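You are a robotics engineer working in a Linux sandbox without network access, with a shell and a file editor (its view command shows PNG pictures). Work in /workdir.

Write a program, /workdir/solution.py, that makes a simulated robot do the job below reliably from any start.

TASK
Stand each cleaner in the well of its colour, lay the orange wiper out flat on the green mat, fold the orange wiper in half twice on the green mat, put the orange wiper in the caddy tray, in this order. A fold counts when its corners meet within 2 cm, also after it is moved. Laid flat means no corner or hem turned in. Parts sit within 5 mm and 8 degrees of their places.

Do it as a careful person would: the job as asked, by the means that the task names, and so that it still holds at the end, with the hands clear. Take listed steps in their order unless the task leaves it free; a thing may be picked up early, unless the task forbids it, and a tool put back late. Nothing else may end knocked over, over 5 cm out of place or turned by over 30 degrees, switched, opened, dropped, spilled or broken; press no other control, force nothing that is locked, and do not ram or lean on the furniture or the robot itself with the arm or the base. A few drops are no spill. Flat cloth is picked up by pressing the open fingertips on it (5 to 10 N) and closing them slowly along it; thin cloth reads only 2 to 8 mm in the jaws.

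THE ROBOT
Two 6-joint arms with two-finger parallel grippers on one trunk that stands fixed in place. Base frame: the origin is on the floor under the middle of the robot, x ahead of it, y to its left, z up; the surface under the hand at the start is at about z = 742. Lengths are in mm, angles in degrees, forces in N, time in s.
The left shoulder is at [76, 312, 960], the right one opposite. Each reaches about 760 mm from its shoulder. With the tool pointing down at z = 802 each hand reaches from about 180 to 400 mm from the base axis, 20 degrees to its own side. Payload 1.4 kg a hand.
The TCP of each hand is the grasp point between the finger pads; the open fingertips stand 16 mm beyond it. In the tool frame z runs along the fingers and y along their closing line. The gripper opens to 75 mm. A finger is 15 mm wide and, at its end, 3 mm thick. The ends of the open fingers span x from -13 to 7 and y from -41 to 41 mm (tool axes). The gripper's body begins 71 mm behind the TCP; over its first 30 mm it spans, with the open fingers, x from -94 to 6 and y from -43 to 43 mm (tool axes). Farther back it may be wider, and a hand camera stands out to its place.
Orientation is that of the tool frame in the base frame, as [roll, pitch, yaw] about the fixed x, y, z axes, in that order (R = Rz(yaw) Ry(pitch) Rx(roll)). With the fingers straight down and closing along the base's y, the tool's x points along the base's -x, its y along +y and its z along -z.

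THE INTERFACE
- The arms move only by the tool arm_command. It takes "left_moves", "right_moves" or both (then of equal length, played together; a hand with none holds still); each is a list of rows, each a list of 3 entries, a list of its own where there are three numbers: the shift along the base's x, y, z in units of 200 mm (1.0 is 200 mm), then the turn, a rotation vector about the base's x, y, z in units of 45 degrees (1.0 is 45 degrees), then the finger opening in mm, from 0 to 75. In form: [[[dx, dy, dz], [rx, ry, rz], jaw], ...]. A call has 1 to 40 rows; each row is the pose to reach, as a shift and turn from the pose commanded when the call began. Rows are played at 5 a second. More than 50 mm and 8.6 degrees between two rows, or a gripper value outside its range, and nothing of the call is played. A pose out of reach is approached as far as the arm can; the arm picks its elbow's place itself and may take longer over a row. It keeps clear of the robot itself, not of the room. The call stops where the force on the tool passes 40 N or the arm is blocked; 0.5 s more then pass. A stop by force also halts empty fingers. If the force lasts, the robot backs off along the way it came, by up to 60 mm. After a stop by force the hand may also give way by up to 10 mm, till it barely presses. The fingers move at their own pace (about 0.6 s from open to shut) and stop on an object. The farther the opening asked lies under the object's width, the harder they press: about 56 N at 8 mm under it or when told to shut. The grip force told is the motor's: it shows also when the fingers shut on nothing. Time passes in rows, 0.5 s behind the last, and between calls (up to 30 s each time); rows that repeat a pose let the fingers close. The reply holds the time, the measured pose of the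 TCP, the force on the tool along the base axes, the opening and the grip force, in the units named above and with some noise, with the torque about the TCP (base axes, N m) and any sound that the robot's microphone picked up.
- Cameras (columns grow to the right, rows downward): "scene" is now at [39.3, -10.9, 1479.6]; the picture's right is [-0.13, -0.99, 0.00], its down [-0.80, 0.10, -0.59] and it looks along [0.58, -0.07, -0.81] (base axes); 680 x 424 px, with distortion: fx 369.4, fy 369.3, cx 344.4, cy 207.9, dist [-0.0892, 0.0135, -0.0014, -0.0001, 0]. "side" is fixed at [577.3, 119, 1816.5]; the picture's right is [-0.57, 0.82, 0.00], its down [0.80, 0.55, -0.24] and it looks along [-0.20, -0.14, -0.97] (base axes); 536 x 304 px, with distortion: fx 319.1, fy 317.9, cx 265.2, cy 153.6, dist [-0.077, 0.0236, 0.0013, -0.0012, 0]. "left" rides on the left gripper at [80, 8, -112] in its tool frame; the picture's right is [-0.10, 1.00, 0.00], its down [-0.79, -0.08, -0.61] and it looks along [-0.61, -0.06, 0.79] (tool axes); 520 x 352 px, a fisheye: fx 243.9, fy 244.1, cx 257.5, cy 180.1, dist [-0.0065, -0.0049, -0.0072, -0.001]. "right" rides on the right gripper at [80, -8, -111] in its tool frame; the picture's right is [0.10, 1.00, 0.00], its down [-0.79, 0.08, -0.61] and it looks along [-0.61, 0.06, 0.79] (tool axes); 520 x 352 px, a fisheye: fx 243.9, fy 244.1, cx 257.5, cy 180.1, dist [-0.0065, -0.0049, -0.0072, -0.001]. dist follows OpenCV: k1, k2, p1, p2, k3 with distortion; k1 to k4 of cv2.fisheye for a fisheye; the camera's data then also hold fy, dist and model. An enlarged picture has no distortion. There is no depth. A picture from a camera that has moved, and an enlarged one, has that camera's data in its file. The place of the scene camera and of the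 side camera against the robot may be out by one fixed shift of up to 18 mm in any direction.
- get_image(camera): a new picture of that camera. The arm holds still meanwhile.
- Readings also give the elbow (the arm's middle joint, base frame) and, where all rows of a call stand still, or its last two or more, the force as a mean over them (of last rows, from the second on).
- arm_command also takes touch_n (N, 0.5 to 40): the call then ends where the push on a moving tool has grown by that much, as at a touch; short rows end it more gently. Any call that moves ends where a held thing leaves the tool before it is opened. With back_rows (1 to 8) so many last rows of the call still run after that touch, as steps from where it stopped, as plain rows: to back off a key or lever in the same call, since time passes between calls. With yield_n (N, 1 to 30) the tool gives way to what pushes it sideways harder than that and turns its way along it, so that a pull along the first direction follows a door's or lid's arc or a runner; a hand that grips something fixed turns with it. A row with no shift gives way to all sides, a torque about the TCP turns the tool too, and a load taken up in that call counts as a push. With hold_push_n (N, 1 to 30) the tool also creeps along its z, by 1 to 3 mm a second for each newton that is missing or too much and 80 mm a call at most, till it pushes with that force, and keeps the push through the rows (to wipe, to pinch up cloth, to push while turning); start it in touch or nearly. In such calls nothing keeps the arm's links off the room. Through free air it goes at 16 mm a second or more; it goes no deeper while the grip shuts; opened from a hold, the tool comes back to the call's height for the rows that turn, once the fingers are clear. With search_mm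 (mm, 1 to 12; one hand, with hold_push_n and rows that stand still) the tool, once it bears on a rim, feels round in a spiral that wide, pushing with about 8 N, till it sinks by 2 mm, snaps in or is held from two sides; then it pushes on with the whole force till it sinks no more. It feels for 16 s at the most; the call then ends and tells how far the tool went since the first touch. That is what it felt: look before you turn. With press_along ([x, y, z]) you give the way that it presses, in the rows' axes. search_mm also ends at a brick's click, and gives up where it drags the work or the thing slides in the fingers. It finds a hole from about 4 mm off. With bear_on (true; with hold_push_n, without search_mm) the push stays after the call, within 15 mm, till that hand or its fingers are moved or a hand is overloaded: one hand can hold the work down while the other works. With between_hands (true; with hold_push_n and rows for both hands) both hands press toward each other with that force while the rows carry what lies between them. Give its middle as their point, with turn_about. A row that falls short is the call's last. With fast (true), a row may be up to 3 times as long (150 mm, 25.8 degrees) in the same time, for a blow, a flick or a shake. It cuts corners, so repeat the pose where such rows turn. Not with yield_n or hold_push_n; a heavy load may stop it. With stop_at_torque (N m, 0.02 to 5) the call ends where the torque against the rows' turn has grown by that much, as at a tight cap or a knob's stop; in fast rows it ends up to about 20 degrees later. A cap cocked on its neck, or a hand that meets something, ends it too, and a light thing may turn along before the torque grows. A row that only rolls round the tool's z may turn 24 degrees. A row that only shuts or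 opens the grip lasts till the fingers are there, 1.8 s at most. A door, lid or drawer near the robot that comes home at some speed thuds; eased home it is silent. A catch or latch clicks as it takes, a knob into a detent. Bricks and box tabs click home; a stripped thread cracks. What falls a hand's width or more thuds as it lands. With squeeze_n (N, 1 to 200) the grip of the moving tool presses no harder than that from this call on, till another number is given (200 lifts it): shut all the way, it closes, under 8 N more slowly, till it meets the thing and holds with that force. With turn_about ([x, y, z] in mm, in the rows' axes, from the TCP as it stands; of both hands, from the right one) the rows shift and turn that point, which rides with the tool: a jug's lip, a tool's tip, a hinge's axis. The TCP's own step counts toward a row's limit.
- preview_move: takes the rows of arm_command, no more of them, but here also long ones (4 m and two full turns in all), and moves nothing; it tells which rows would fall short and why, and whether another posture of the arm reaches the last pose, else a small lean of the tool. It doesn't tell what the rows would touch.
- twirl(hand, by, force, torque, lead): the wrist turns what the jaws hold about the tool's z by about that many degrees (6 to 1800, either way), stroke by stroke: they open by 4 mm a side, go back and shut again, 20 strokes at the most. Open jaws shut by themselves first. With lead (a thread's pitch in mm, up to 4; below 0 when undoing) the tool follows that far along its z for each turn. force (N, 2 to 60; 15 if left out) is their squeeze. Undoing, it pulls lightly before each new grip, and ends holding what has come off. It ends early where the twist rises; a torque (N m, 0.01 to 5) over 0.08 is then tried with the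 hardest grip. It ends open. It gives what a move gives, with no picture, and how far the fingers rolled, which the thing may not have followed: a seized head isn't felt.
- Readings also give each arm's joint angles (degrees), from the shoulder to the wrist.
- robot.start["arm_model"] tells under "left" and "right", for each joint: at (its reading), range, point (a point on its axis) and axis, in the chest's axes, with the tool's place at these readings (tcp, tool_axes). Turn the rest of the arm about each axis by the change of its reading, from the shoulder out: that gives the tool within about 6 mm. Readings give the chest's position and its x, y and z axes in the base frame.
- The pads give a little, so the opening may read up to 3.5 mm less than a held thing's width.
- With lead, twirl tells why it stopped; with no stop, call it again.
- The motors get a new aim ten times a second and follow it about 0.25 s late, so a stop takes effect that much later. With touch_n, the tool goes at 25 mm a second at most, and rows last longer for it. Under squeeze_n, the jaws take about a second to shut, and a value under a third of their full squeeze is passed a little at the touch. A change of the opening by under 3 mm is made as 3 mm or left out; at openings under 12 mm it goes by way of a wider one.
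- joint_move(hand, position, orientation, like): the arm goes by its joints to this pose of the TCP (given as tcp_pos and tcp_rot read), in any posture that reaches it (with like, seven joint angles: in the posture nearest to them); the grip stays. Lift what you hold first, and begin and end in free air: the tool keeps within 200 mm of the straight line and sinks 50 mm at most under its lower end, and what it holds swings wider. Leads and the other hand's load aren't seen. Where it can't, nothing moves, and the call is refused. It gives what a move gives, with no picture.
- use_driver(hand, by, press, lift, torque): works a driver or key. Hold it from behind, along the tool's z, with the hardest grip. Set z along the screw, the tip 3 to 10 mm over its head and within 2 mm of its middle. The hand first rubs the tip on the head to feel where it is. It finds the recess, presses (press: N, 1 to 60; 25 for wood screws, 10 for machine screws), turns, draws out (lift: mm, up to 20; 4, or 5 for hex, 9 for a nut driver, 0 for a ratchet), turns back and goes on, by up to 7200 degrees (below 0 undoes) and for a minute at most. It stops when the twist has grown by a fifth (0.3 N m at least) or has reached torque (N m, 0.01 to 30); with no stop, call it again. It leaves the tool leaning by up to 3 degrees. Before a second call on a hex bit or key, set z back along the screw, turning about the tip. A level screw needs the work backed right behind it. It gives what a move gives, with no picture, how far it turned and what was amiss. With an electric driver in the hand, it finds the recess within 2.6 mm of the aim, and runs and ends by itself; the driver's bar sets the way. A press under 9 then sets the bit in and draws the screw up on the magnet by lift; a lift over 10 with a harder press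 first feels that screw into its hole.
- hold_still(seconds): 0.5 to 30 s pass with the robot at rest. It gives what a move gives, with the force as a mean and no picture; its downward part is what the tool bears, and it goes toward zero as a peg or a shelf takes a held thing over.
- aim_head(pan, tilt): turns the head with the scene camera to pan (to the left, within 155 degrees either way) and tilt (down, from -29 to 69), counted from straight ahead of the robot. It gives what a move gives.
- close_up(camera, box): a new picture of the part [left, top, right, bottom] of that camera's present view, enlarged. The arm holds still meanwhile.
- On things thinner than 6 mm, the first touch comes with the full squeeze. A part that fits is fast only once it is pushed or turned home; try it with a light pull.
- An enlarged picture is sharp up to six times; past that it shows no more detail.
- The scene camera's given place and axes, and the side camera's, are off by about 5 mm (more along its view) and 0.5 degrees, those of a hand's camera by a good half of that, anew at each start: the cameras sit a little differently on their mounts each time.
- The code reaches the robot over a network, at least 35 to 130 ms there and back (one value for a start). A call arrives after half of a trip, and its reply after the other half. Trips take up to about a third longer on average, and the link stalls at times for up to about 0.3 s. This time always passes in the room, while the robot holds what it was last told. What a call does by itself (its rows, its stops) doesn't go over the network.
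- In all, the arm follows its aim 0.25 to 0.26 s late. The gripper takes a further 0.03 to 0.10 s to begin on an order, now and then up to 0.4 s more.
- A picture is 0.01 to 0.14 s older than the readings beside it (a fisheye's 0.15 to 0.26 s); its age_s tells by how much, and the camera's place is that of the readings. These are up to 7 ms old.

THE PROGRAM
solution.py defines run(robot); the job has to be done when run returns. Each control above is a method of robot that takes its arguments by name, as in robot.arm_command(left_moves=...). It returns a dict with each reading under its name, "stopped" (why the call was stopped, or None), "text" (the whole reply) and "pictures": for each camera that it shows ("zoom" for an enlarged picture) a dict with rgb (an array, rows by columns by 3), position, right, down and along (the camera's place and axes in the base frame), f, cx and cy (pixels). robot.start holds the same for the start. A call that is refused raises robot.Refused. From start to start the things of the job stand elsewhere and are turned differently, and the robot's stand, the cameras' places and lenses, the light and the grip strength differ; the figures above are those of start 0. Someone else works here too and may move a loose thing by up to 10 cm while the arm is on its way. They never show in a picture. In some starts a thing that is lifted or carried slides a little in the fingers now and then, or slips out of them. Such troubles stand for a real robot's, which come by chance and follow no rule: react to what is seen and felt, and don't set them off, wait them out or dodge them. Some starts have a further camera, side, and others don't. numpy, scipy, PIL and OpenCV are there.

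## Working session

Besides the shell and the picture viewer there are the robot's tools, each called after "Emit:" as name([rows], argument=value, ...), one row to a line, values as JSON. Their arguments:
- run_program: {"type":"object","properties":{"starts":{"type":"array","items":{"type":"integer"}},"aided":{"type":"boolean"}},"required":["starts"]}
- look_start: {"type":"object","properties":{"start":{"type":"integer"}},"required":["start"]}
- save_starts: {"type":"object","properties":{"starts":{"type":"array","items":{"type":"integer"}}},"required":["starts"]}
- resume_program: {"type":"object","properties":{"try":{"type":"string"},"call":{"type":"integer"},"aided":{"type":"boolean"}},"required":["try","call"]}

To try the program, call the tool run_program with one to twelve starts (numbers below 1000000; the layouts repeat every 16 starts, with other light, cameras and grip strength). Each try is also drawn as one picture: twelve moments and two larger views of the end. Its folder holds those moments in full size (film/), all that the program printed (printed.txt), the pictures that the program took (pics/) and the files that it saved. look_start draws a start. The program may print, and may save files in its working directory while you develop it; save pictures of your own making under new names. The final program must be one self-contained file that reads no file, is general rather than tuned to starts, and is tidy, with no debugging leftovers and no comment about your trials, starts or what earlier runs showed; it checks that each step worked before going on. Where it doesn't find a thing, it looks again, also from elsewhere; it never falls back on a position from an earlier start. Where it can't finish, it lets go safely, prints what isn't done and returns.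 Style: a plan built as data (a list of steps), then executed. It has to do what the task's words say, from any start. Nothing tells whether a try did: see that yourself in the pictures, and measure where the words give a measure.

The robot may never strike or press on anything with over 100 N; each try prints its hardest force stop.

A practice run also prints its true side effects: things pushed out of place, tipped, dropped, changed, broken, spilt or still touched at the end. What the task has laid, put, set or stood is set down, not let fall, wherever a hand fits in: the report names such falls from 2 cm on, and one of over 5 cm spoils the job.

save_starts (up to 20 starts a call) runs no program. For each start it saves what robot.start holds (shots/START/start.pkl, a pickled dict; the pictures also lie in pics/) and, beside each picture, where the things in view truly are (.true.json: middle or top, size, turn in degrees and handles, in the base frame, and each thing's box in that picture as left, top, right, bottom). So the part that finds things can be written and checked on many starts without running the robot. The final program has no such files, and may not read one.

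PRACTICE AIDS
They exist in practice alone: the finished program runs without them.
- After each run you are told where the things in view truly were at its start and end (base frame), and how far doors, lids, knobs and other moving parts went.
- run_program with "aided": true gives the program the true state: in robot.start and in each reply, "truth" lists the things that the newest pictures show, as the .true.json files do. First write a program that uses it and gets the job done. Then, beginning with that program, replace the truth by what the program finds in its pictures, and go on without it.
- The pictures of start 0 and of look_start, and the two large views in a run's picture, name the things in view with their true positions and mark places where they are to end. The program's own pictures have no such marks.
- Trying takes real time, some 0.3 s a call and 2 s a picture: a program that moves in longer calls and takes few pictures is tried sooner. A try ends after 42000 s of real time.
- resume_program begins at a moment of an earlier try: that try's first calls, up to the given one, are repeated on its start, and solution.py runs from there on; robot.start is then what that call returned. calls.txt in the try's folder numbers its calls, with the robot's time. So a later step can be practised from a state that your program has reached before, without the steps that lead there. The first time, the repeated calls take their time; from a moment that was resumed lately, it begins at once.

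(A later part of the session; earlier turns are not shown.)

```bash
cd /workdir && ls; ls src dev; wc -l src/*.py dev/*.py; ls /tmp/dry; cat build.sh; cat dev/cfg.py; ls runs | tail -30
```

```text
build.sh
dev
mont.py
pics
runs
shots
solution.py
src
start0
v
dev:
__pycache__
armfit.py
calfit.py
calfit2.py
calfit3.py
calfit4.py
capcheck.py
cfg.py
common.py
crop.py
devtools.py
dims.py
ed.py
expA.py
expB.py
expC.py
expD.py
expE.py
expF.py
expG.py
expH.py
expI.py
expJ.py
expK.py
expL.py
expM.py
fake.py
footcheck.py
footscan.py
gm.py
last.sh
lib0.py
matsize.py
pinches.py
plancheck.py
poseerr.py
pushes.py
setup.py
sol.py
strip.py
surveycheck.py
trials.py

src:
10_geometry.py
20_rig.py
30_vision.py
40_bench.py
50_cleaners.py
60_cloth.py
   281 src/10_geometry.py
   192 src/20_rig.py
    76 src/30_vision.py
   174 src/40_bench.py
   402 src/50_cleaners.py
   158 src/60_cloth.py
    48 dev/armfit.py
    18 dev/calfit.py
    50 dev/calfit2.py
    46 dev/calfit3.py
    21 dev/calfit4.py
    11 dev/capcheck.py
     1 dev/cfg.py
    32 dev/common.py
     9 dev/crop.py
    63 dev/devtools.py
    23 dev/dims.py
     4 dev/ed.py
    74 dev/expA.py
    23 dev/expB.py
    44 dev/expC.py
    36 dev/expD.py
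    31 dev/expE.py
    72 dev/expF.py
   101 dev/expG.py
    17 dev/expH.py
    18 dev/expI.py
    52 dev/expJ.py
    65 dev/expK.py
    77 dev/expL.py
    27 dev/expM.py
    21 dev/fake.py
    24 dev/footcheck.py
    17 dev/footscan.py
    19 dev/gm.py
    89 dev/lib0.py
    34 dev/matsize.py
    12 dev/pinches.py
    20 dev/plancheck.py
    44 dev/poseerr.py
    25 dev/pushes.py
    35 dev/setup.py
  1283 dev/sol.py
    29 dev/strip.py
    13 dev/surveycheck.py
    10 dev/trials.py
  3921 total
a.txt
b.txt
c.py
calib_left.pkl
calib_right.pkl
dev.log
k.py
my
state.pkl
t.py
t2.py
trials.pkl
#!/bin/bash
# ./build.sh [extra files appended]  -> solution.py ; also dev/sol.py (sources only, importable)
cd /workdir; cat src/*.py > dev/sol.py; cat src/*.py "$@" > solution.py; python3 -c "import ast;ast.parse(open('solution.py').read())"
FOLDER='/workdir/runs/013_start8'; STAGE=1; OFF=6; INSET=2; LEAN=34
016_start14
016_start15
016_start2
016_start3
016_start5
016_start8
016_start9
017_start1
017_start10
017_start13
017_start14
017_start15
017_start2
017_start3
017_start4
017_start5
017_start6
017_start7
017_start9
018_start8
019_start8
020_start8
021_start8
022_start8
023_start8
024_start8
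025_start8
026_start8
027_start0
027_start8
```

```bash
cd /workdir && cat src/10_geometry.py src/20_rig.py
```

```text
"""Stand four cleaners in their wells, then spread, fold and stow a wiper.

Lengths are in mm and angles in degrees. Places are given in a frame that is
the robot's base frame as the scene camera sees it, levelled on the green mat.
"""
import functools
import itertools
from collections import namedtuple

import cv2
import numpy as np
from scipy import ndimage, optimize
from scipy.spatial import KDTree
from scipy.spatial.transform import Rotation

HANDS = ("left", "right")
OTHER = {"left": "right", "right": "left"}
SIDE = {"left": 1.0, "right": -1.0}
UP = np.array([0.0, 0.0, 1.0])

MAT_Z, MAT_SIZE = 742.0, 381.0
TABLE_Z = 740.0
WIPER_SIZE = 296.0
FINGERTIP = np.array([0.0, 0.0, 14.0])

Pose = namedtuple("Pose", "pos rot")


class Trouble(Exception):
    """A step did not work out."""


# ---------------------------------------------------------------- geometry

def vec(*parts):
    return np.hstack(parts).astype(float)


def length(v):
    return np.linalg.norm(v, axis=-1)


def unit(v):
    return v / np.maximum(length(v), 1e-9)[..., None]


def heading(v):
    return np.degrees(np.arctan2(v[..., 1], v[..., 0]))


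def toward(angle):
    angle = np.radians(angle)
    return np.stack([np.cos(angle), np.sin(angle)], axis=-1)


def leftward(v):
    return np.stack([-v[..., 1], v[..., 0]], axis=-1)


def wrap(angle, period=360.0):
    return (angle + period / 2) % period - period / 2


def at_height(xy, z):
    xy = np.asarray(xy, float)[..., :2]
    return np.concatenate([xy, np.broadcast_to(z, xy.shape[:-1])[..., None]], axis=-1)


def turn(rotvec):
    shape = np.shape(rotvec)[:-1] + (3, 3)
    return Rotation.from_rotvec(np.reshape(rotvec, (-1, 3)), degrees=True).as_matrix().reshape(shape)


def turn_between(start, end):
    return Rotation.from_matrix(end @ start.T).as_rotvec(degrees=True)


def tool(azimuth, lean):
    """Tool axes with a level closing line and the fingers leaning toward azimuth."""
    angles = np.stack(np.broadcast_arrays(azimuth, np.negative(lean)), axis=-1)
    return Rotation.from_euler("ZY", angles, degrees=True).as_matrix() * [-1.0, 1.0, -1.0]


def tip_pose(point, rot):
    """The pose that puts the fingertips at a point."""
    return Pose(point - rot @ FINGERTIP, rot)


def tip_of(pose):
    return pose.pos + pose.rot @ FINGERTIP


def stacked(poses):
    return Pose(*map(np.array, zip(*poses)))


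def shifted(pose, shift):
    return Pose(pose.pos + shift, pose.rot)


def between(start, end, share):
    return Pose(start.pos + share * (end.pos - start.pos),
                turn(share * turn_between(start.rot, end.rot)) @ start.rot)


# --------------------------------------------------------- arm and gripper

class Arm:
    """The joints of one arm, and how far the hand truly lies from its readings."""

    LIMITS = np.array([[-110.0, -60, 26, -88, -70, -118], [110, 118, 170, 88, 70, 118]])
    SAG = vec(0, 0.065, 0.1, 0.25, 0.7, 0)  # degrees for each N m that a joint bears
    # The errors are: six joint zeros, shift and tilt of the base, turn and shift of the camera.
    USUAL_ERRORS = vec(0, -0.6, 0.3, np.zeros(6), 0.1, -0.7, np.zeros(6))
    ERROR_SPREAD = vec(0.5, 0.5, 0.5, 1.3, 1.5, 3, 5, 5, 5, 0.2, 0.3, 0.3, 0.3, 0.3, 2.8, 2.8, 2.8)

    def __init__(self, hand):
        self.base = vec(60, 300 * SIDE[hand], 960)
        self.errors = self.USUAL_ERRORS

    def bearing(self, point):
        return heading(point[..., :2] - self.base[:2])

    def angles(self, pose):
        """Joint angles, from the base to the wrist, for one pose or an array of them."""
        upper_arm, forearm = 264.0, np.hypot(245.0, 60.0)
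        wrist = pose.pos - pose.rot @ vec(44.0, 0.0, 166.3) - self.base
        swing = heading(wrist)
        hand = turn(-np.multiply.outer(swing, UP)) @ pose.rot * [-1, 1, -1]
        pitch = np.arctan2(hand[..., 0, 2], hand[..., 2, 2])
        out = length(wrist[..., :2]) - 20.0 + 74.0 * np.sin(pitch)
        rise = wrist[..., 2] + 74.0 * np.cos(pitch)
        bend = np.arccos(np.clip((out ** 2 + rise ** 2 - upper_arm ** 2 - forearm ** 2)
                                 / (2 * upper_arm * forearm), -1, 1))
        shoulder = np.arctan2(out, rise) - np.arctan2(forearm * np.sin(bend), upper_arm + forearm * np.cos(bend))
        elbow = bend + np.arctan2(60.0, 245.0)
        return np.degrees(np.stack([np.radians(swing), shoulder, elbow, pitch + np.pi - shoulder - elbow,
                                    -np.arcsin(np.clip(hand[..., 1, 2], -1, 1)),
                                    np.arctan2(hand[..., 1, 0], hand[..., 1, 1])], axis=-1))

    def links(self, angles):
        """Axis and place of each joint, and the pose of the tool."""
        axes, places, place, rot = [], [], self.base, np.eye(3)
        chain = ((2, (20, 0, 0)), (1, (0, 0, 264)), (1, (-60, 0, 245)),
                 (1, (0, 0, -74)), (0, (0, 0, 0)), (2, (-44, 0, -166.3)))
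        for angle, (axis, link) in zip(angles - [0, 0, 0, 180, 0, 0], chain):
            axes.append(rot[:, axis])
            places.append(place)
            rot = rot @ turn(angle * np.eye(3)[axis])
            place = place + rot @ link
        return np.array(axes), np.array(places), Pose(place, rot * [-1, 1, -1])

    def slack(self, angles):
        """How far the joints stand from their readings."""
        axes, places, pose = self.links(angles)
        centres = np.vstack([(places[1:4] + places[2:5]) / 2,
                             places[4] + [[0, 0, 30], [15, 0, 90]] @ pose.rot.T])
        moments = np.cross(centres - places[:, None], -0.00981 * UP) * vec(1.2, 1.0, 0.4, 0.4, 0.7)[:, None]
        return self.errors[:6] + self.SAG * np.triu(np.einsum("jmk,jk->jm", moments, axes), -1).sum(axis=1)

    def true(self, read):
        angles, tilt = self.angles(read), turn(vec(self.errors[9:11], 0))
        pose = self.links(angles + self.slack(angles))[2]
        return Pose(self.base + self.errors[6:9] + tilt @ (pose.pos - self.base), tilt @ pose.rot)

    def true_angles(self, pose):
        tilt = turn(vec(self.errors[9:11], 0))
        return self.angles(Pose(self.base + (pose.pos - self.base - self.errors[6:9]) @ tilt, tilt.T @ pose.rot))

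    def told(self, pose):
        """What the arm has to read for the hand to be truly at this pose."""
        angles = self.true_angles(pose)
        return self.links(angles - self.slack(angles))[2]

    def room(self, pose):
        """Degrees left to the nearest joint limit; below 0 if out of reach."""
        angles = self.true_angles(pose) - self.errors[:6]
        return np.minimum(angles - self.LIMITS[0], self.LIMITS[1] - angles).min(axis=-1)

    def limbs(self, pose):
        """The upper arm and the forearm, as obstacles to the other hand."""
        joints = self.links(self.true_angles(pose))[1]
        return [Link(joints[1], joints[2], 55.0), Link(joints[2], joints[3], 55.0)]

    def camera(self, read, mount):
        """The true pose of a camera that is said to sit at mount in the tool frame."""
        pose = self.true(read)
        return Pose(pose.pos + pose.rot @ (mount.pos + self.errors[14:]),
                    pose.rot @ turn(self.errors[11:14]) @ mount.rot)

    def swing_to(self, start, end, draw):
        """Poses on the way that turns all joints evenly, with the hand drawn in on the way by draw."""
        first, last = self.angles(start), self.angles(end)
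        poses = []
        for share in np.linspace(0, 1, 21)[1:-1]:
            pose = self.links(first + (last - first) * share)[2]
            poses.append(shifted(pose, vec(-draw * np.sin(np.pi * share) * toward(self.bearing(pose.pos)), 0)))
        return poses + [end]


def gripper_points(opening):
    """Points on the surface of the hand, in the tool frame."""
    points = []
    for z, back, thick in ((15, -8, 3), (5, -13, 4), (-5, -21, 7), (-16, -30, 10), (-28, -41, 15),
                           (-39, -55, 22), (-48, -72, 29), (-55, -95, 31), (-70, -95, 31)):
        for x in np.linspace(back, 7, 2 + int(-back / 14)):
            points += [(x, side * (opening / 2 + out), z)
                       for side in (-1, 1) for out in np.linspace(0, thick, 2 + thick // 16)]
    points += itertools.product(np.linspace(-94, 6, 8), np.linspace(-46, 46, 7), (-64, -88))
    for z in (-105, -125, -145, -170, -200, -240):
        points += [(*(vec(-44, 0) + 32 * toward(angle)), z) for angle in range(0, 360, 30)]
    points += itertools.product((-120, -95), (-30, 0, 30), (-138, -170, -200))
    points += [(x, 0, -118) for x in range(0, 70, 14)]
    points += itertools.product((66, 84, 102), (-22, 0, 22), (-102, -120, -138))
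    return np.array(points, float)


class Post(namedtuple("Post", "centre radius top")):
    """An upright cylinder that stands on the table."""

    def distance(self, points):
        flat = np.sqrt((points[..., 0] - self.centre[0]) ** 2 + (points[..., 1] - self.centre[1]) ** 2)
        return outside(flat - self.radius, points[..., 2] - self.top)


class Block(namedtuple("Block", "centre yaw half bottom top")):
    """An upright box."""

    def distance(self, points):
        (cos, sin), x, y = toward(self.yaw), points[..., 0] - self.centre[0], points[..., 1] - self.centre[1]
        flat = outside(abs(x * cos + y * sin) - self.half[0], abs(y * cos - x * sin) - self.half[1])
        return outside(flat, np.maximum(points[..., 2] - self.top, self.bottom - points[..., 2]))


class Wall(namedtuple("Wall", "point normal")):
    """An upright plane; the free side is the one that the normal points to."""

    def distance(self, points):
        return (points[..., :2] - self.point) @ self.normal


class Link(namedtuple("Link", "start end radius")):
    """A rod with round ends."""

    def distance(self, points):
        along = self.end - self.start
        share = np.clip((points - self.start) @ along / (along @ along), 0, 1)
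        return length(points - self.start - share[..., None] * along) - self.radius


class Cloud(KDTree):
    """A thing that is known by points on its surface."""

    def distance(self, points):
        return self.query(points, distance_upper_bound=60)[0].clip(max=60) - 8


def walls_between(tips):
    """For each hand, a wall half way to the other hand's fingertips, if that hand is at work too."""
    return {hand: [Wall((tip + tips[OTHER[hand]])[:2] / 2, unit((tip - tips[OTHER[hand]])[:2]))]
            if len(tips) > 1 else [] for hand, tip in tips.items()}


def outside(a, b):
    return np.sqrt(np.maximum(a, 0) ** 2 + np.maximum(b, 0) ** 2) + np.minimum(np.maximum(a, b), 0)


def placed(pose, points):
    """Where points of the tool are, for one pose or an array of them."""
    return points @ np.swapaxes(pose.rot, -1, -2) + pose.pos[..., None, :]


def clearance(pose, points, obstacles):
    """The least distance from points of the tool to the obstacles, for one pose or an array of them."""
    cloud = placed(pose, points)
    return np.min([thing.distance(cloud).min(axis=-1) for thing in obstacles], axis=0)


ROBOT_BODY = {"shelf": Block(vec(0, 0), 0.0, (170.0, 410.0), 805.0, 865.0),
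              "left shoulder": Post(vec(60, 300), 76.0, 1030.0), "right shoulder": Post(vec(60, -300), 76.0, 1030.0)}
TABLE = Block(vec(0, 0), 0.0, (2000.0, 2000.0), 0.0, MAT_Z)


# ------------------------------------------------------- cameras and motion

class Picture:
    """A picture together with the place and lens of its camera."""

    def __init__(self, data):
        self.rgb = data["rgb"]
        self.pos = np.array(data["position"], float)
        axes = np.array([data["right"], data["down"], data["along"]], float).T
        self.rot = Rotation.from_matrix(axes).as_matrix()
        self.lens = np.array([[data["f"], 0, data["cx"]], [0, data.get("fy", data["f"]), data["cy"]], [0, 0, 1.0]])
        self.dist = np.array(data["dist"], float) if "dist" in data else np.zeros(5)
        self.fisheye = data.get("model") == "fisheye"
        self.size = vec(self.rgb.shape[1], self.rgb.shape[0])

    def pixels(self, points):
        x, y, z = np.moveaxis((np.asarray(points, float) - self.pos) @ self.rot, -1, 0)
        if self.fisheye:
            off = np.maximum(np.hypot(x, y), 1e-9)
            angle = np.minimum(np.arctan2(off, z), 1.3)
            scale = angle * np.polyval(vec(self.dist[::-1], 1), angle ** 2) / off
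            x, y = x * scale, y * scale
        else:
            k1, k2, p1, p2, k3 = self.dist
            x, y = x / np.maximum(z, 1e-3), y / np.maximum(z, 1e-3)
            r2 = x * x + y * y
            scale = np.polyval([k3, k2, k1, 1], np.minimum(r2, 2.5))
            x, y = (x * scale + 2 * p1 * x * y + p2 * (r2 + 2 * x * x),
                    y * scale + 2 * p2 * x * y + p1 * (r2 + 2 * y * y))
        return np.stack([x, y], axis=-1) * self.lens.diagonal()[:2] + self.lens[:2, 2]

    def rays(self, pixels):
        pixels = np.asarray(pixels, float)
        flat = pixels.reshape(-1, 1, 2)
        if self.fisheye:
            plane = cv2.fisheye.undistortPoints(flat, self.lens, self.dist)
        else:
            plane = cv2.undistortPointsIter(flat, self.lens, self.dist, None, None, (3, 20, 1e-6))
        return unit(at_height(plane.reshape(pixels.shape), 1.0)) @ self.rot.T

    def places(self, pixels, z):
        """Where the rays through these pixels come down to height z."""
        return strike(self.pos, self.rays(pixels), z)

    def inside(self, pixels, margin=0):
        return np.all((pixels >= margin) & (pixels <= self.size - 1 - margin), axis=-1)


def strike(origin, rays, z):
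    return origin[:2] + rays[..., :2] * ((z - origin[2]) / np.minimum(rays[..., 2], -1e-3))[..., None]


def sample(image, pixels):
    """Interpolated values of an image at any array of pixel places."""
    if image.ndim == 3:
        return np.stack([sample(image[..., k], pixels) for k in range(image.shape[2])], axis=-1)
    return ndimage.map_coordinates(image, [pixels[..., 1], pixels[..., 0]], np.float32, order=1, mode="nearest")


class Rig:
    """The robot, with the corrections found for its arms and its scene camera."""

    def __init__(self, robot):
        self.robot = robot
        self.state = dict(robot.start)
        self.arms = {hand: Arm(hand) for hand in HANDS}
        self.jaw = {hand: min(75.0, self.width(hand)) for hand in HANDS}
        self.scene_error = Pose(np.zeros(3), np.eye(3))
        self.lenses = dict(robot.start["pictures"])
        self.mounts = {hand: self.mount(hand, Picture(self.lenses[hand])) for hand in HANDS}

    def call(self, control, **arguments):
        try:
            reply = getattr(self.robot, control)(**arguments)
        except self.robot.Refused as refusal:
            raise Trouble(f"{control} was refused: {refusal}") from None
        self.state.update(reply)
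        return reply

    def reading(self, hand):
        return Pose(vec(self.state[hand + "_tcp_pos"]),
                    Rotation.from_euler("xyz", self.state[hand + "_tcp_rot"], degrees=True).as_matrix())

    def pose(self, hand):
        return self.arms[hand].true(self.reading(hand))

    def tip(self, hand):
        return tip_of(self.pose(hand))

    def width(self, hand):
        return self.state[hand + "_width"]

    def mount(self, hand, picture):
        read = self.reading(hand)
        return Pose((picture.pos - read.pos) @ read.rot, read.rot.T @ picture.rot)

    def placed(self, camera, data):
        picture = Picture(data)
        if camera == "scene":
            picture.pos, picture.rot = picture.pos + self.scene_error.pos, self.scene_error.rot @ picture.rot
        else:
            picture.pos, picture.rot = self.arms[camera].camera(self.reading(camera), self.mount(camera, picture))
        return picture

    def look(self, camera):
        self.lenses[camera] = self.call("get_image", camera=camera)["pictures"][camera]
        return self.placed(camera, self.lenses[camera])

    def view(self, camera):
        """The geometry of a camera's whole view as it is now, without a new picture."""
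        picture = self.placed(camera, self.lenses[camera])
        if camera != "scene":
            picture.pos, picture.rot = self.arms[camera].camera(self.reading(camera), self.mounts[camera])
        return picture

    def look_at(self, camera, points):
        """An enlarged picture that takes in these points."""
        view = self.view(camera)
        pixels = np.clip(view.pixels(points).reshape(-1, 2), 0, view.size)
        middle = (pixels.min(axis=0) + pixels.max(axis=0)) / 2
        half = np.minimum(np.maximum(np.ptp(pixels, axis=0) / 2 + 2, view.size / 12), view.size / 2)
        middle = np.clip(middle, half, view.size - half)
        box = [int(edge) for edge in vec(middle - half, middle + half)]
        return self.placed(camera, self.call("close_up", camera=camera, box=box)["pictures"]["zoom"])

    def wait(self, seconds):
        self.call("hold_still", seconds=seconds)

    def play(self, tracks, jaws=None, **options):
        """Play one reading a row for each hand in tracks; tell why the motion stopped, if it did."""
        count = len(next(iter(tracks.values())))
        openings = {hand: np.broadcast_to((jaws or {}).get(hand, self.jaw[hand]), count) for hand in tracks}
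        origins, done = {hand: self.reading(hand) for hand in tracks}, 0
        while done < count:
            rows = {hand: np.array([[(pose.pos - origins[hand].pos) / 200, turn_between(origins[hand].rot, pose.rot) / 45]
                                    for pose in track[done:done + 40]]) for hand, track in tracks.items()}
            # A call holds 40 rows at most, and its turn is kept well under half a circle.
            take = min(np.argmax(np.append(length(part[:, 1]) > 2.2, True)) for part in rows.values())
            stopped = self.call("arm_command", **options, **{
                hand + "_moves": [row.tolist() + [float(jaw)] for row, jaw in zip(part[:take], openings[hand][done:])]
                for hand, part in rows.items()})["stopped"]
            done += take
            origins = {hand: track[done - 1] for hand, track in tracks.items()}
            self.jaw.update({hand: float(openings[hand][done - 1]) for hand in tracks})
            if stopped:
                return stopped
            for hand, goal in origins.items():
                if "hold_push_n" not in options and length(self.reading(hand).pos - goal.pos) > 38:
                    return f"the {hand} hand fell short"
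        return None

    def try_move(self, routes, step=44.0, jaws=None, **options):
        """Lead the hands through their waypoints together, at up to step mm a row; tell why they stopped early."""
        routes = {hand: [self.reading(hand)] + [self.arms[hand].told(pose) for pose in
                                                (route if isinstance(route, list) else [route])]
                  for hand, route in routes.items()}
        legs = np.max([[max(length(b.pos - a.pos) / step, length(turn_between(a.rot, b.rot)) / 7.4, 1e-3)
                        for a, b in zip(route, route[1:])] for route in routes.values()], axis=0)
        ends = np.cumsum(vec(0, legs))
        pace = np.ones(int(np.ceil(ends[-1])) + (1 if ends[-1] > 2 else 0))
        pace[[0, -1]] = 0.5 if ends[-1] > 2 else 1.0
        marks = np.interp(np.cumsum(pace) / pace.sum() * ends[-1], ends, np.arange(len(ends)))
        leg = np.minimum(marks.astype(int), len(legs) - 1)
        tracks = {hand: [between(route[k], route[k + 1], mark - k) for k, mark in zip(leg, marks)]
                  for hand, route in routes.items()}
        return self.play(tracks, jaws, **options)

    def move(self, routes, step=44.0, jaws=None, **options):
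        stopped = self.try_move(routes, step, jaws, **options)
        if stopped:
            raise Trouble(f"a move ended early: {stopped}")

    def nudge(self, hand, pose):
        """Make a short move and let the hand come to rest."""
        start, goal = self.reading(hand), self.arms[hand].told(pose)
        count = 1 + int(max(length(goal.pos - start.pos) / 8, length(turn_between(start.rot, goal.rot)) / 4))
        stopped = self.play({hand: [between(start, goal, (k + 1) / count) for k in range(count)] + [goal]})
        if stopped:
            raise Trouble(f"a move ended early: {stopped}")

    def settle(self, poses, within=1.5):
        """Correct the hands till they rest at these poses."""
        for _ in range(4):
            if max(length(tip_of(pose) - self.tip(hand)) for hand, pose in poses.items()) < within:
                return
            self.move(poses, step=15)

    def stand(self, jaws, **options):
        """Play rows that stand still; jaws holds each hand's openings, one a row."""
        return self.play({hand: [self.reading(hand)] * len(row) for hand, row in jaws.items()}, jaws, **options)
```

```bash
cd /workdir && cat src/40_bench.py src/60_cloth.py
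```

```text
# ---------------------------------------------------------------- the bench

class Bench:
    """What is known about the things on the table, and safe ways among them."""

    TILTS = [at_height(tilt * toward(way), 0) for tilt in (0, 5, 10, 15, 21, 28, 35, 42, 50, 58, 66, 75, 85)
             for way in np.arange(0, 360, 20 if tilt else 360)]
    SWIVELS = np.outer((-70, -50, -35, -20, -10, 0, 10, 20, 35, 50, 70), UP)
    BENDS = (turn(TILTS)[:, None] @ turn(SWIVELS)).reshape(-1, 3, 3)
    BEND_COST = np.hypot(length(TILTS)[:, None], 1.3 * length(SWIVELS)).ravel()

    # Other people's things, from the middle of the mat: how far ahead and to the left, half the size, and the top.
    NEIGHBOURS = {"test box": (315, 890, (150, 400), 850), "contactor": (315, 960, (170, 400), 925),
                  "test chart": (350, 890, (110, 400), 1400), "shirts": (14, -800, (135, 405), 825)}

    def __init__(self, rig):
        self.rig = rig
        self.mat, self.mat_yaw = None, 0.0
        self.things = dict(ROBOT_BODY)

    def on_mat(self, ahead, left):
        axis = toward(self.mat_yaw)
        return self.mat + np.multiply.outer(ahead, axis) + np.multiply.outer(left, leftward(axis))

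    def obstacles(self, but=()):
        return [thing for name, thing in self.things.items() if name not in but]

    def cheapest(self, poses, cost, opening, walls=(), gap=12.0):
        """Of an array of poses, the one of least cost that leaves a gap to everything, or None."""
        body = gripper_points(opening)
        order = np.argsort(cost)[:np.isfinite(cost).sum()]
        for part in np.split(order, np.arange(8, len(order), 64)):
            some = Pose(poses.pos[part], poses.rot[part])
            clear = np.minimum(clearance(some, body, [*self.obstacles(), *walls]),
                               clearance(some, body[body[:, 2] < -35], [TABLE]))
            if np.any(clear > gap):
                return Pose(*(field[np.argmax(clear > gap)] for field in some))
        return None

    def aloft(self, hand, tip, rot, room=9.0, walls=(), opening=20, after=None):
        """A pose with the fingertips at a point, turned from rot, and from the pose before, as little as can be."""
        poses = tip_pose(tip, self.BENDS @ rot)
        cost = self.BEND_COST + 15 * np.maximum(room - self.rig.arms[hand].room(poses), 0)
        if after is not None:
            cost = cost + 0.7 * length(turn_between(after.rot, poses.rot))
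        cost[cost > cost.min() + 120] = np.inf
        pose = (self.cheapest(poses, cost, opening, walls) or self.cheapest(poses, cost, opening, walls, gap=4)
                or self.cheapest(poses, cost, opening, gap=4))
        if pose is None:
            raise Trouble(f"the {hand} hand has no room at {np.round(tip)}")
        return pose

    def risk(self, poses, body, but):
        """How little room each of an array of poses leaves to the things on the table."""
        return np.maximum(28 - clearance(poses, body, self.obstacles(but)), 0) ** 2

    def way_up(self, hand, pose, height, body, but):
        """The pose at a height to which a straight way from this pose is the safest, and its risk."""
        arm, rise = self.rig.arms[hand], height - tip_of(pose)[2]
        if rise <= 0:
            return pose, 0.0
        shifts = at_height([back * toward(arm.bearing(pose.pos) + 180 + swerve) for swerve in (0, -45, 45)
                            for back in (0, 30, 60, 100, 140, 190, 240, -40, -80)], rise)
        ways = Pose(pose.pos + shifts[:, None] * np.linspace(0.125, 1, 8)[:, None], pose.rot)
        reached = arm.room(ways).min(axis=1) > min(arm.room(pose), 5) - 1
        if not reached.any():
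            return self.aloft(hand, at_height(tip_of(pose), height), pose.rot, 4), 300.0
        risk = (self.risk(Pose(ways.pos[reached], pose.rot), body, but).sum(axis=1)
                + 0.3 * length(shifts[reached, :2]))
        return shifted(pose, shifts[reached][np.argmin(risk)]), risk.min()

    def route(self, hand, goal, load=(), but=()):
        """Waypoints that lead up, across and down to the goal, clear of everything."""
        arm, now = self.rig.arms[hand], self.rig.pose(hand)
        body = np.vstack([gripper_points(60), *load])
        best = np.inf, None
        for height in range(820, 1011, 20):
            (first, up), (last, down) = (self.way_up(hand, pose, height, body, but) for pose in (now, goal))
            for draw in (0, 35, 70, 115, 170):
                across = arm.swing_to(first, last, draw)
                way = stacked(across[:-1])
                lacks = np.maximum([30 - clearance(way, body, [TABLE]), 5 * (3 - arm.room(way))], 0) ** 2
                risk = 2 * (self.risk(way, body, but).sum() + lacks.sum()) + up + down + height - 820 + draw / 2
                if risk < best[0]:
                    best = risk, [first] + across + [goal]
                if best[0] <= height - 800 + draw / 2:
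                    break
            if best[0] <= height - 800:
                break
        return best[1]

    def travel(self, goals, jaws=None):
        """Bring the hands to their goals, one after the other."""
        rig = self.rig
        for hand, goal in goals.items():
            other, things = rig.pose(OTHER[hand]), self.things
            self.things = {**things, **dict(enumerate(rig.arms[OTHER[hand]].limbs(other))),
                           "other hand": Cloud(placed(other, gripper_points(rig.jaw[OTHER[hand]])))}
            route, self.things = self.route(hand, goal), things
            rig.move({hand: route}, jaws=jaws)

    def park(self, *hands):
        """Raise the hands and draw them aside, out of the scene camera's way."""
        self.travel({hand: Pose(vec(300, 490 * SIDE[hand], 960), tool(0, 0)) for hand in hands})

    def find_mat(self):
        """Turn the head to the mat, find its place and level the scene camera on it."""
        rig = self.rig
        picture = Picture(rig.lenses["scene"])
        for pan in (None, 0, -35, 35):
            if pan is not None:
                rig.call("aim_head", pan=pan, tilt=58)
                picture = rig.look("scene")
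            border = mat_border(picture)
            if len(border) > 100:
                break
        else:
            raise Trouble("the green mat is not to be seen")
        rough = np.median(picture.places(border, MAT_Z), axis=0)
        rig.call("aim_head", pan=float(heading(rough + [100, 100])), tilt=58)
        picture = rig.look("scene")
        rays = picture.rays(mat_border(picture))
        centre, _, yaw = cv2.minAreaRect(np.float32(strike(picture.pos, rays, MAT_Z)))

        def misses(x):
            return mat_misfit(picture.pos + UP * x[3], rays @ turn(vec(x[4:], 0)).T, x[:2], x[2])

        x = robust_fit(misses, vec(centre, wrap(yaw, 90), 0, 0, 0), (20, 1.5), lambda x: vec(x[3] / 30, x[4:] * 3))
        if np.median(abs(misses(x))) > 1.5:
            raise Trouble("the green mat does not have the outline it should")
        self.mat, self.mat_yaw = x[:2], x[2]
        rig.scene_error = Pose(UP * x[3], turn(vec(x[4:], 0)))
        for name, (ahead, left, half, top) in self.NEIGHBOURS.items():
            self.things[name] = Block(self.on_mat(ahead, left), self.mat_yaw, half, TABLE_Z, top)

    def true_arm(self, hand):
        """Find how far a hand lies from its readings, by its camera's views of the mat and of its own fingers."""
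        rig, arm, views, brightness = self.rig, self.rig.arms[hand], [], 0
        for swerve, lean, height in ((55, 25, 930), (35, -5, 990), (5, 32, 935), (-10, 0, 930),
                                     (-35, 25, 990), (-60, 0, 950)):
            azimuth = arm.bearing(self.mat) + swerve * SIDE[hand]
            back = min((height - 640) * np.tan(np.radians(lean + 24)) - 90, 160)
            spot = self.mat - back * toward(azimuth)
            spot[0] = np.clip(spot[0], 270 + lean, 450)
            self.travel({hand: self.aloft(hand, at_height(spot, height), tool(azimuth, lean))}, {hand: 75})
            picture = Picture(rig.call("get_image", camera=hand)["pictures"][hand])
            brightness = np.maximum(brightness, picture.rgb.max(axis=-1))
            border = mat_border(picture)[::3]
            if len(border) > 40:
                views.append((rig.reading(hand), rig.mount(hand, picture), picture.rays(border) @ picture.rot))
        if len(views) < 3:
            raise Trouble(f"the {hand} hand's camera does not show the mat")
        picture.pos, picture.rot = mount = rig.mount(hand, picture)
        ends = np.array([vec(5, side * (rig.width(hand) / 2 + 2.5), 16) for side in (-1, 1)])
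        seen = np.array([finger_end(brightness, near) for near in picture.pixels(ends)])
        KEEP('calib_' + hand, dict(views=views, brightness=brightness, picture=picture.__dict__, ends=ends, seen=seen, mat=self.mat, yaw=self.mat_yaw))

        def misses(x):
            arm.errors = Arm.USUAL_ERRORS + x * Arm.ERROR_SPREAD
            cameras = [(arm.camera(read, mount), rays) for read, mount, rays in views]
            return vec(*[mat_misfit(eye.pos, rays @ eye.rot.T, self.mat, self.mat_yaw) for eye, rays in cameras])

        def prior(x):
            errors = x * Arm.ERROR_SPREAD
            picture.pos, picture.rot = mount.pos + errors[14:], turn(errors[11:14]) @ mount.rot
            return vec(x, (picture.pixels(ends) - seen).ravel() / 0.7)

        x = robust_fit(misses, np.zeros(len(Arm.ERROR_SPREAD)), (60, 15, 4), prior, weight=1 / 12)
        LOG(hand, len(views), 'errors', x, np.median(abs(misses(x))))
        if np.median(abs(misses(x))) > 4:
            raise Trouble(f"the {hand} hand's pictures do not agree with its readings")
        self.park(hand)


# ---------------------------------------------------------------- the wiper

# A pinch: its spot, the wished heading of the closing line and its tolerance, and the opening. With sweep 0 the
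# fingers meet at the spot; with 1 the finger that the heading points to stays there and the other comes to it.
Hold = namedtuple("Hold", "spot across play opening sweep roll", defaults=(56, 0, 0))
Stance = namedtuple("Stance", "pose opening shift")


class Outline:
    """The wiper's outline on the table, anticlockwise, a point every 2 mm."""

    def __init__(self, points):
        points = ndimage.gaussian_filter1d(points, 1.0, axis=0, mode="wrap")
        if cv2.contourArea(np.float32(points), True) < 0:
            points = points[::-1]
        closed = np.vstack([points, points[:1]])
        walked = np.cumsum(vec(0, length(np.diff(closed, axis=0))))
        steps = np.arange(0, walked[-1], 2.0)
        self.points = np.stack([np.interp(steps, walked, closed[:, k]) for k in (0, 1)], axis=-1)
        self.share = cv2.contourArea(np.float32(self.points)) / WIPER_SIZE ** 2
        self.middle = self.points.mean(axis=0)
        self.bend = self.turning(15)

    def __getitem__(self, k):
        return self.points[k % len(self.points)]

    def turning(self, span):
        """By how many degrees the outline turns at each of its points."""
        k = np.arange(len(self.points))
        return wrap(heading(self[k + span] - self[k]) - heading(self[k] - self[k - span]))

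    def inward(self, k):
        return unit(leftward(unit(self[k + 18] - self[k]) - unit(self[k - 18] - self[k])))

    def vertex(self, k):
        """Where the two hems that end near point k meet, and the ways in which they leave it."""
        (a, onward), (b, backward) = [self.line(k + way * np.arange(6, 28)) for way in (1, -1)]
        meet = a + onward * ((b - a) @ leftward(backward)) / (onward @ leftward(backward) or 1e-9)
        return (meet if length(meet - self[k]) < 8 else self[k]), onward, backward

    def line(self, indices):
        points = self[indices]
        way = np.linalg.svd(points - points.mean(axis=0))[2][0]
        return points.mean(axis=0), way * np.sign(way @ (points[-1] - points[0]))

    def corners(self):
        """The places where the outline comes to a point, each with how far it is from a clean right angle."""
        peaks = (self.bend == ndimage.maximum_filter1d(self.bend, 25, mode="wrap")) & (self.bend > 45)
        flaw = 0.6 * abs(self.bend - 90) + 0.7 * np.maximum(65 - self.turning(5), 0)
        return [(k, flaw[k]) for k in np.flatnonzero(peaks)]

    def straight_from(self, k, way):
        """The far end of the nearly straight stretch that runs from point k one way, and its worth."""
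        best = (-np.inf, k)
        for count in range(40, 175):
            end = (k + way * count) % len(self.points)
            chord = self[end] - self[k]
            bulge = abs((self[k + way * np.arange(count)] - self[k]) @ leftward(unit(chord))).max()
            if length(chord) > WIPER_SIZE + 12 or bulge > 36:
                break
            best = max(best, (length(chord) - 4 * bulge + 0.6 * min(self.bend[end], 90), end))
        return best[::-1]


class Wiper:
    """Handling of the orange wiper."""

    def __init__(self, bench):
        self.bench, self.rig = bench, bench.rig
        self.last_held = []

    def outline(self, tag="outline"):
        area = at_height(self.bench.on_mat(vec(-215, -215, 260, 260), vec(-380, 260, -380, 260)), MAT_Z)
        picture = self.rig.look_at("scene", area)
        points = picture.places(outline(largest(mask_of(picture, "orange"))), MAT_Z + 3)
        if len(points) < 40:
            raise Trouble("the wiper is not to be seen")
        shape = Outline(points)
        SEEN(self, picture, tag, shape.points)
        return shape

    def stance(self, hand, hold, walls=()):
        """The way, nearest to the one wished for, to set both fingertips on the table; or None."""
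        azimuths, leans = (grid.ravel() for grid in np.meshgrid(np.arange(-180, 180, 5.0), np.arange(-40, 61, 5.0)))
        off = wrap(azimuths + 90 - hold.across, 180)
        centres = hold.spot - hold.sweep * hold.opening / 2 * toward(hold.across + off)
        rolls = turn(at_height(-hold.roll * leftward(toward(hold.across + off)), 0))
        poses = tip_pose(at_height(centres, MAT_Z + 2), rolls @ tool(azimuths, leans))
        room = self.rig.arms[hand].room(poses)
        cost = (abs(off) * 10 / hold.play + 1.5 * np.maximum(abs(off) - hold.play, 0) + 0.5 * abs(leans)
                + 0.1 * abs(azimuths + 45 * SIDE[hand]) + 3 * np.maximum(12 - room, 0))
        pose = self.bench.cheapest(poses, np.where(room > 4, cost, np.inf), hold.opening, walls)
        return pose and Stance(pose, hold.opening, at_height(hold.spot - tip_of(pose)[:2], 0))

    def stances(self, holds):
        walls = walls_between({hand: hold.spot for hand, hold in holds.items()})
        found = {hand: self.stance(hand, hold, walls[hand]) for hand, hold in holds.items()}
        return found if all(found.values()) else None

    def pinch(self, stances, watch=lambda: 0):
        """Press the open fingertips on the cloth, shut them and lift a little; tell which hands have cloth."""
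        rig = self.rig
        self.bench.travel({hand: shifted(stance.pose, 26 * UP) for hand, stance in stances.items()},
                          {hand: stance.opening for hand, stance in stances.items()})
        rig.settle({hand: shifted(stance.pose, 13 * UP) for hand, stance in stances.items()}, within=1.5)
        rig.stand({hand: [stance.opening] * 8 for hand, stance in stances.items()}, hold_push_n=6, press_along=[0, 0, -1])
        for hand in stances: HAND(hand, f'down {tip_of(stances[hand].pose)}')
        watch()
        for _ in range(3):
            jaws = {hand: rig.width(hand) * vec(np.linspace(1, 0, 8), 0, 0) for hand in stances}
            tracks = {hand: [shifted(rig.reading(hand), stance.shift * (jaws[hand][0] - jaw) / stance.opening)
                             for jaw in jaws[hand]] for hand, stance in stances.items()}
            if not rig.play(tracks, jaws, hold_push_n=6, press_along=[0, 0, -1]):
                break
        for hand in stances: HAND(hand, 'shut')
        watch()
        rig.try_move({hand: shifted(rig.pose(hand), 30 * UP) for hand in stances}, step=15)
        for hand in stances: HAND(hand, 'up')
        return self.holding(stances)

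    def holding(self, hands=HANDS):
        return [hand for hand in hands if self.rig.jaw[hand] == 0 and self.rig.width(hand) > 1.0]

    def carry(self, paths, azimuths=None, step=36):
        """Lead the fingertips along their paths, turning the hands to these azimuths on the first leg."""
        rig = self.rig
        first = {hand: heading(-leftward(rig.pose(hand).rot[:2, 1])) for hand in paths}
        last = {**first, **(azimuths or {})}
        points = {hand: np.vstack([rig.tip(hand), *path]) for hand, path in paths.items()}
        routes = {hand: [] for hand in paths}
        for leg in range(len(next(iter(paths.values())))):
            count = int(max(length(way[leg + 1] - way[leg]) for way in points.values()) / 70) + 1
            for share in np.arange(1, count + 1) / count:
                tips = {hand: way[leg] + share * (way[leg + 1] - way[leg]) for hand, way in points.items()}
                for hand, walls in walls_between(tips).items():
                    azimuth = last[hand] if leg else first[hand] + share * (last[hand] - first[hand])
                    routes[hand].append(self.bench.aloft(hand, tips[hand], tool(azimuth, 0), walls=walls, opening=4,
                                                         after=(routes[hand] or [rig.pose(hand)])[-1]))
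        rig.move(routes, step)

    def let_go(self, hands, opening=40):
        self.last_held = [self.rig.tip(hand)[:2] for hand in hands]
        self.rig.stand(dict.fromkeys(hands, [opening / 2, opening]))
        self.bench.park(*hands)

    def stretch(self):
        """Draw the hands apart till the cloth between them is taut; tell how far apart they are then."""
        rig = self.rig
        for rows in (8, 20, 20):
            before = rig.tip("right")
            rig.stand({"right": [0] * rows}, hold_push_n=3, press_along=unit(at_height(before - rig.tip("left"), 0)).tolist())
            gap = length(rig.tip("right") - rig.tip("left"))
            LOG('stretch', length(rig.tip("right") - before), 'gap', gap)
            if length(rig.tip("right") - before) < 2.2 * rows or gap > 380 or len(self.holding()) < 2:
                break
        return gap
```

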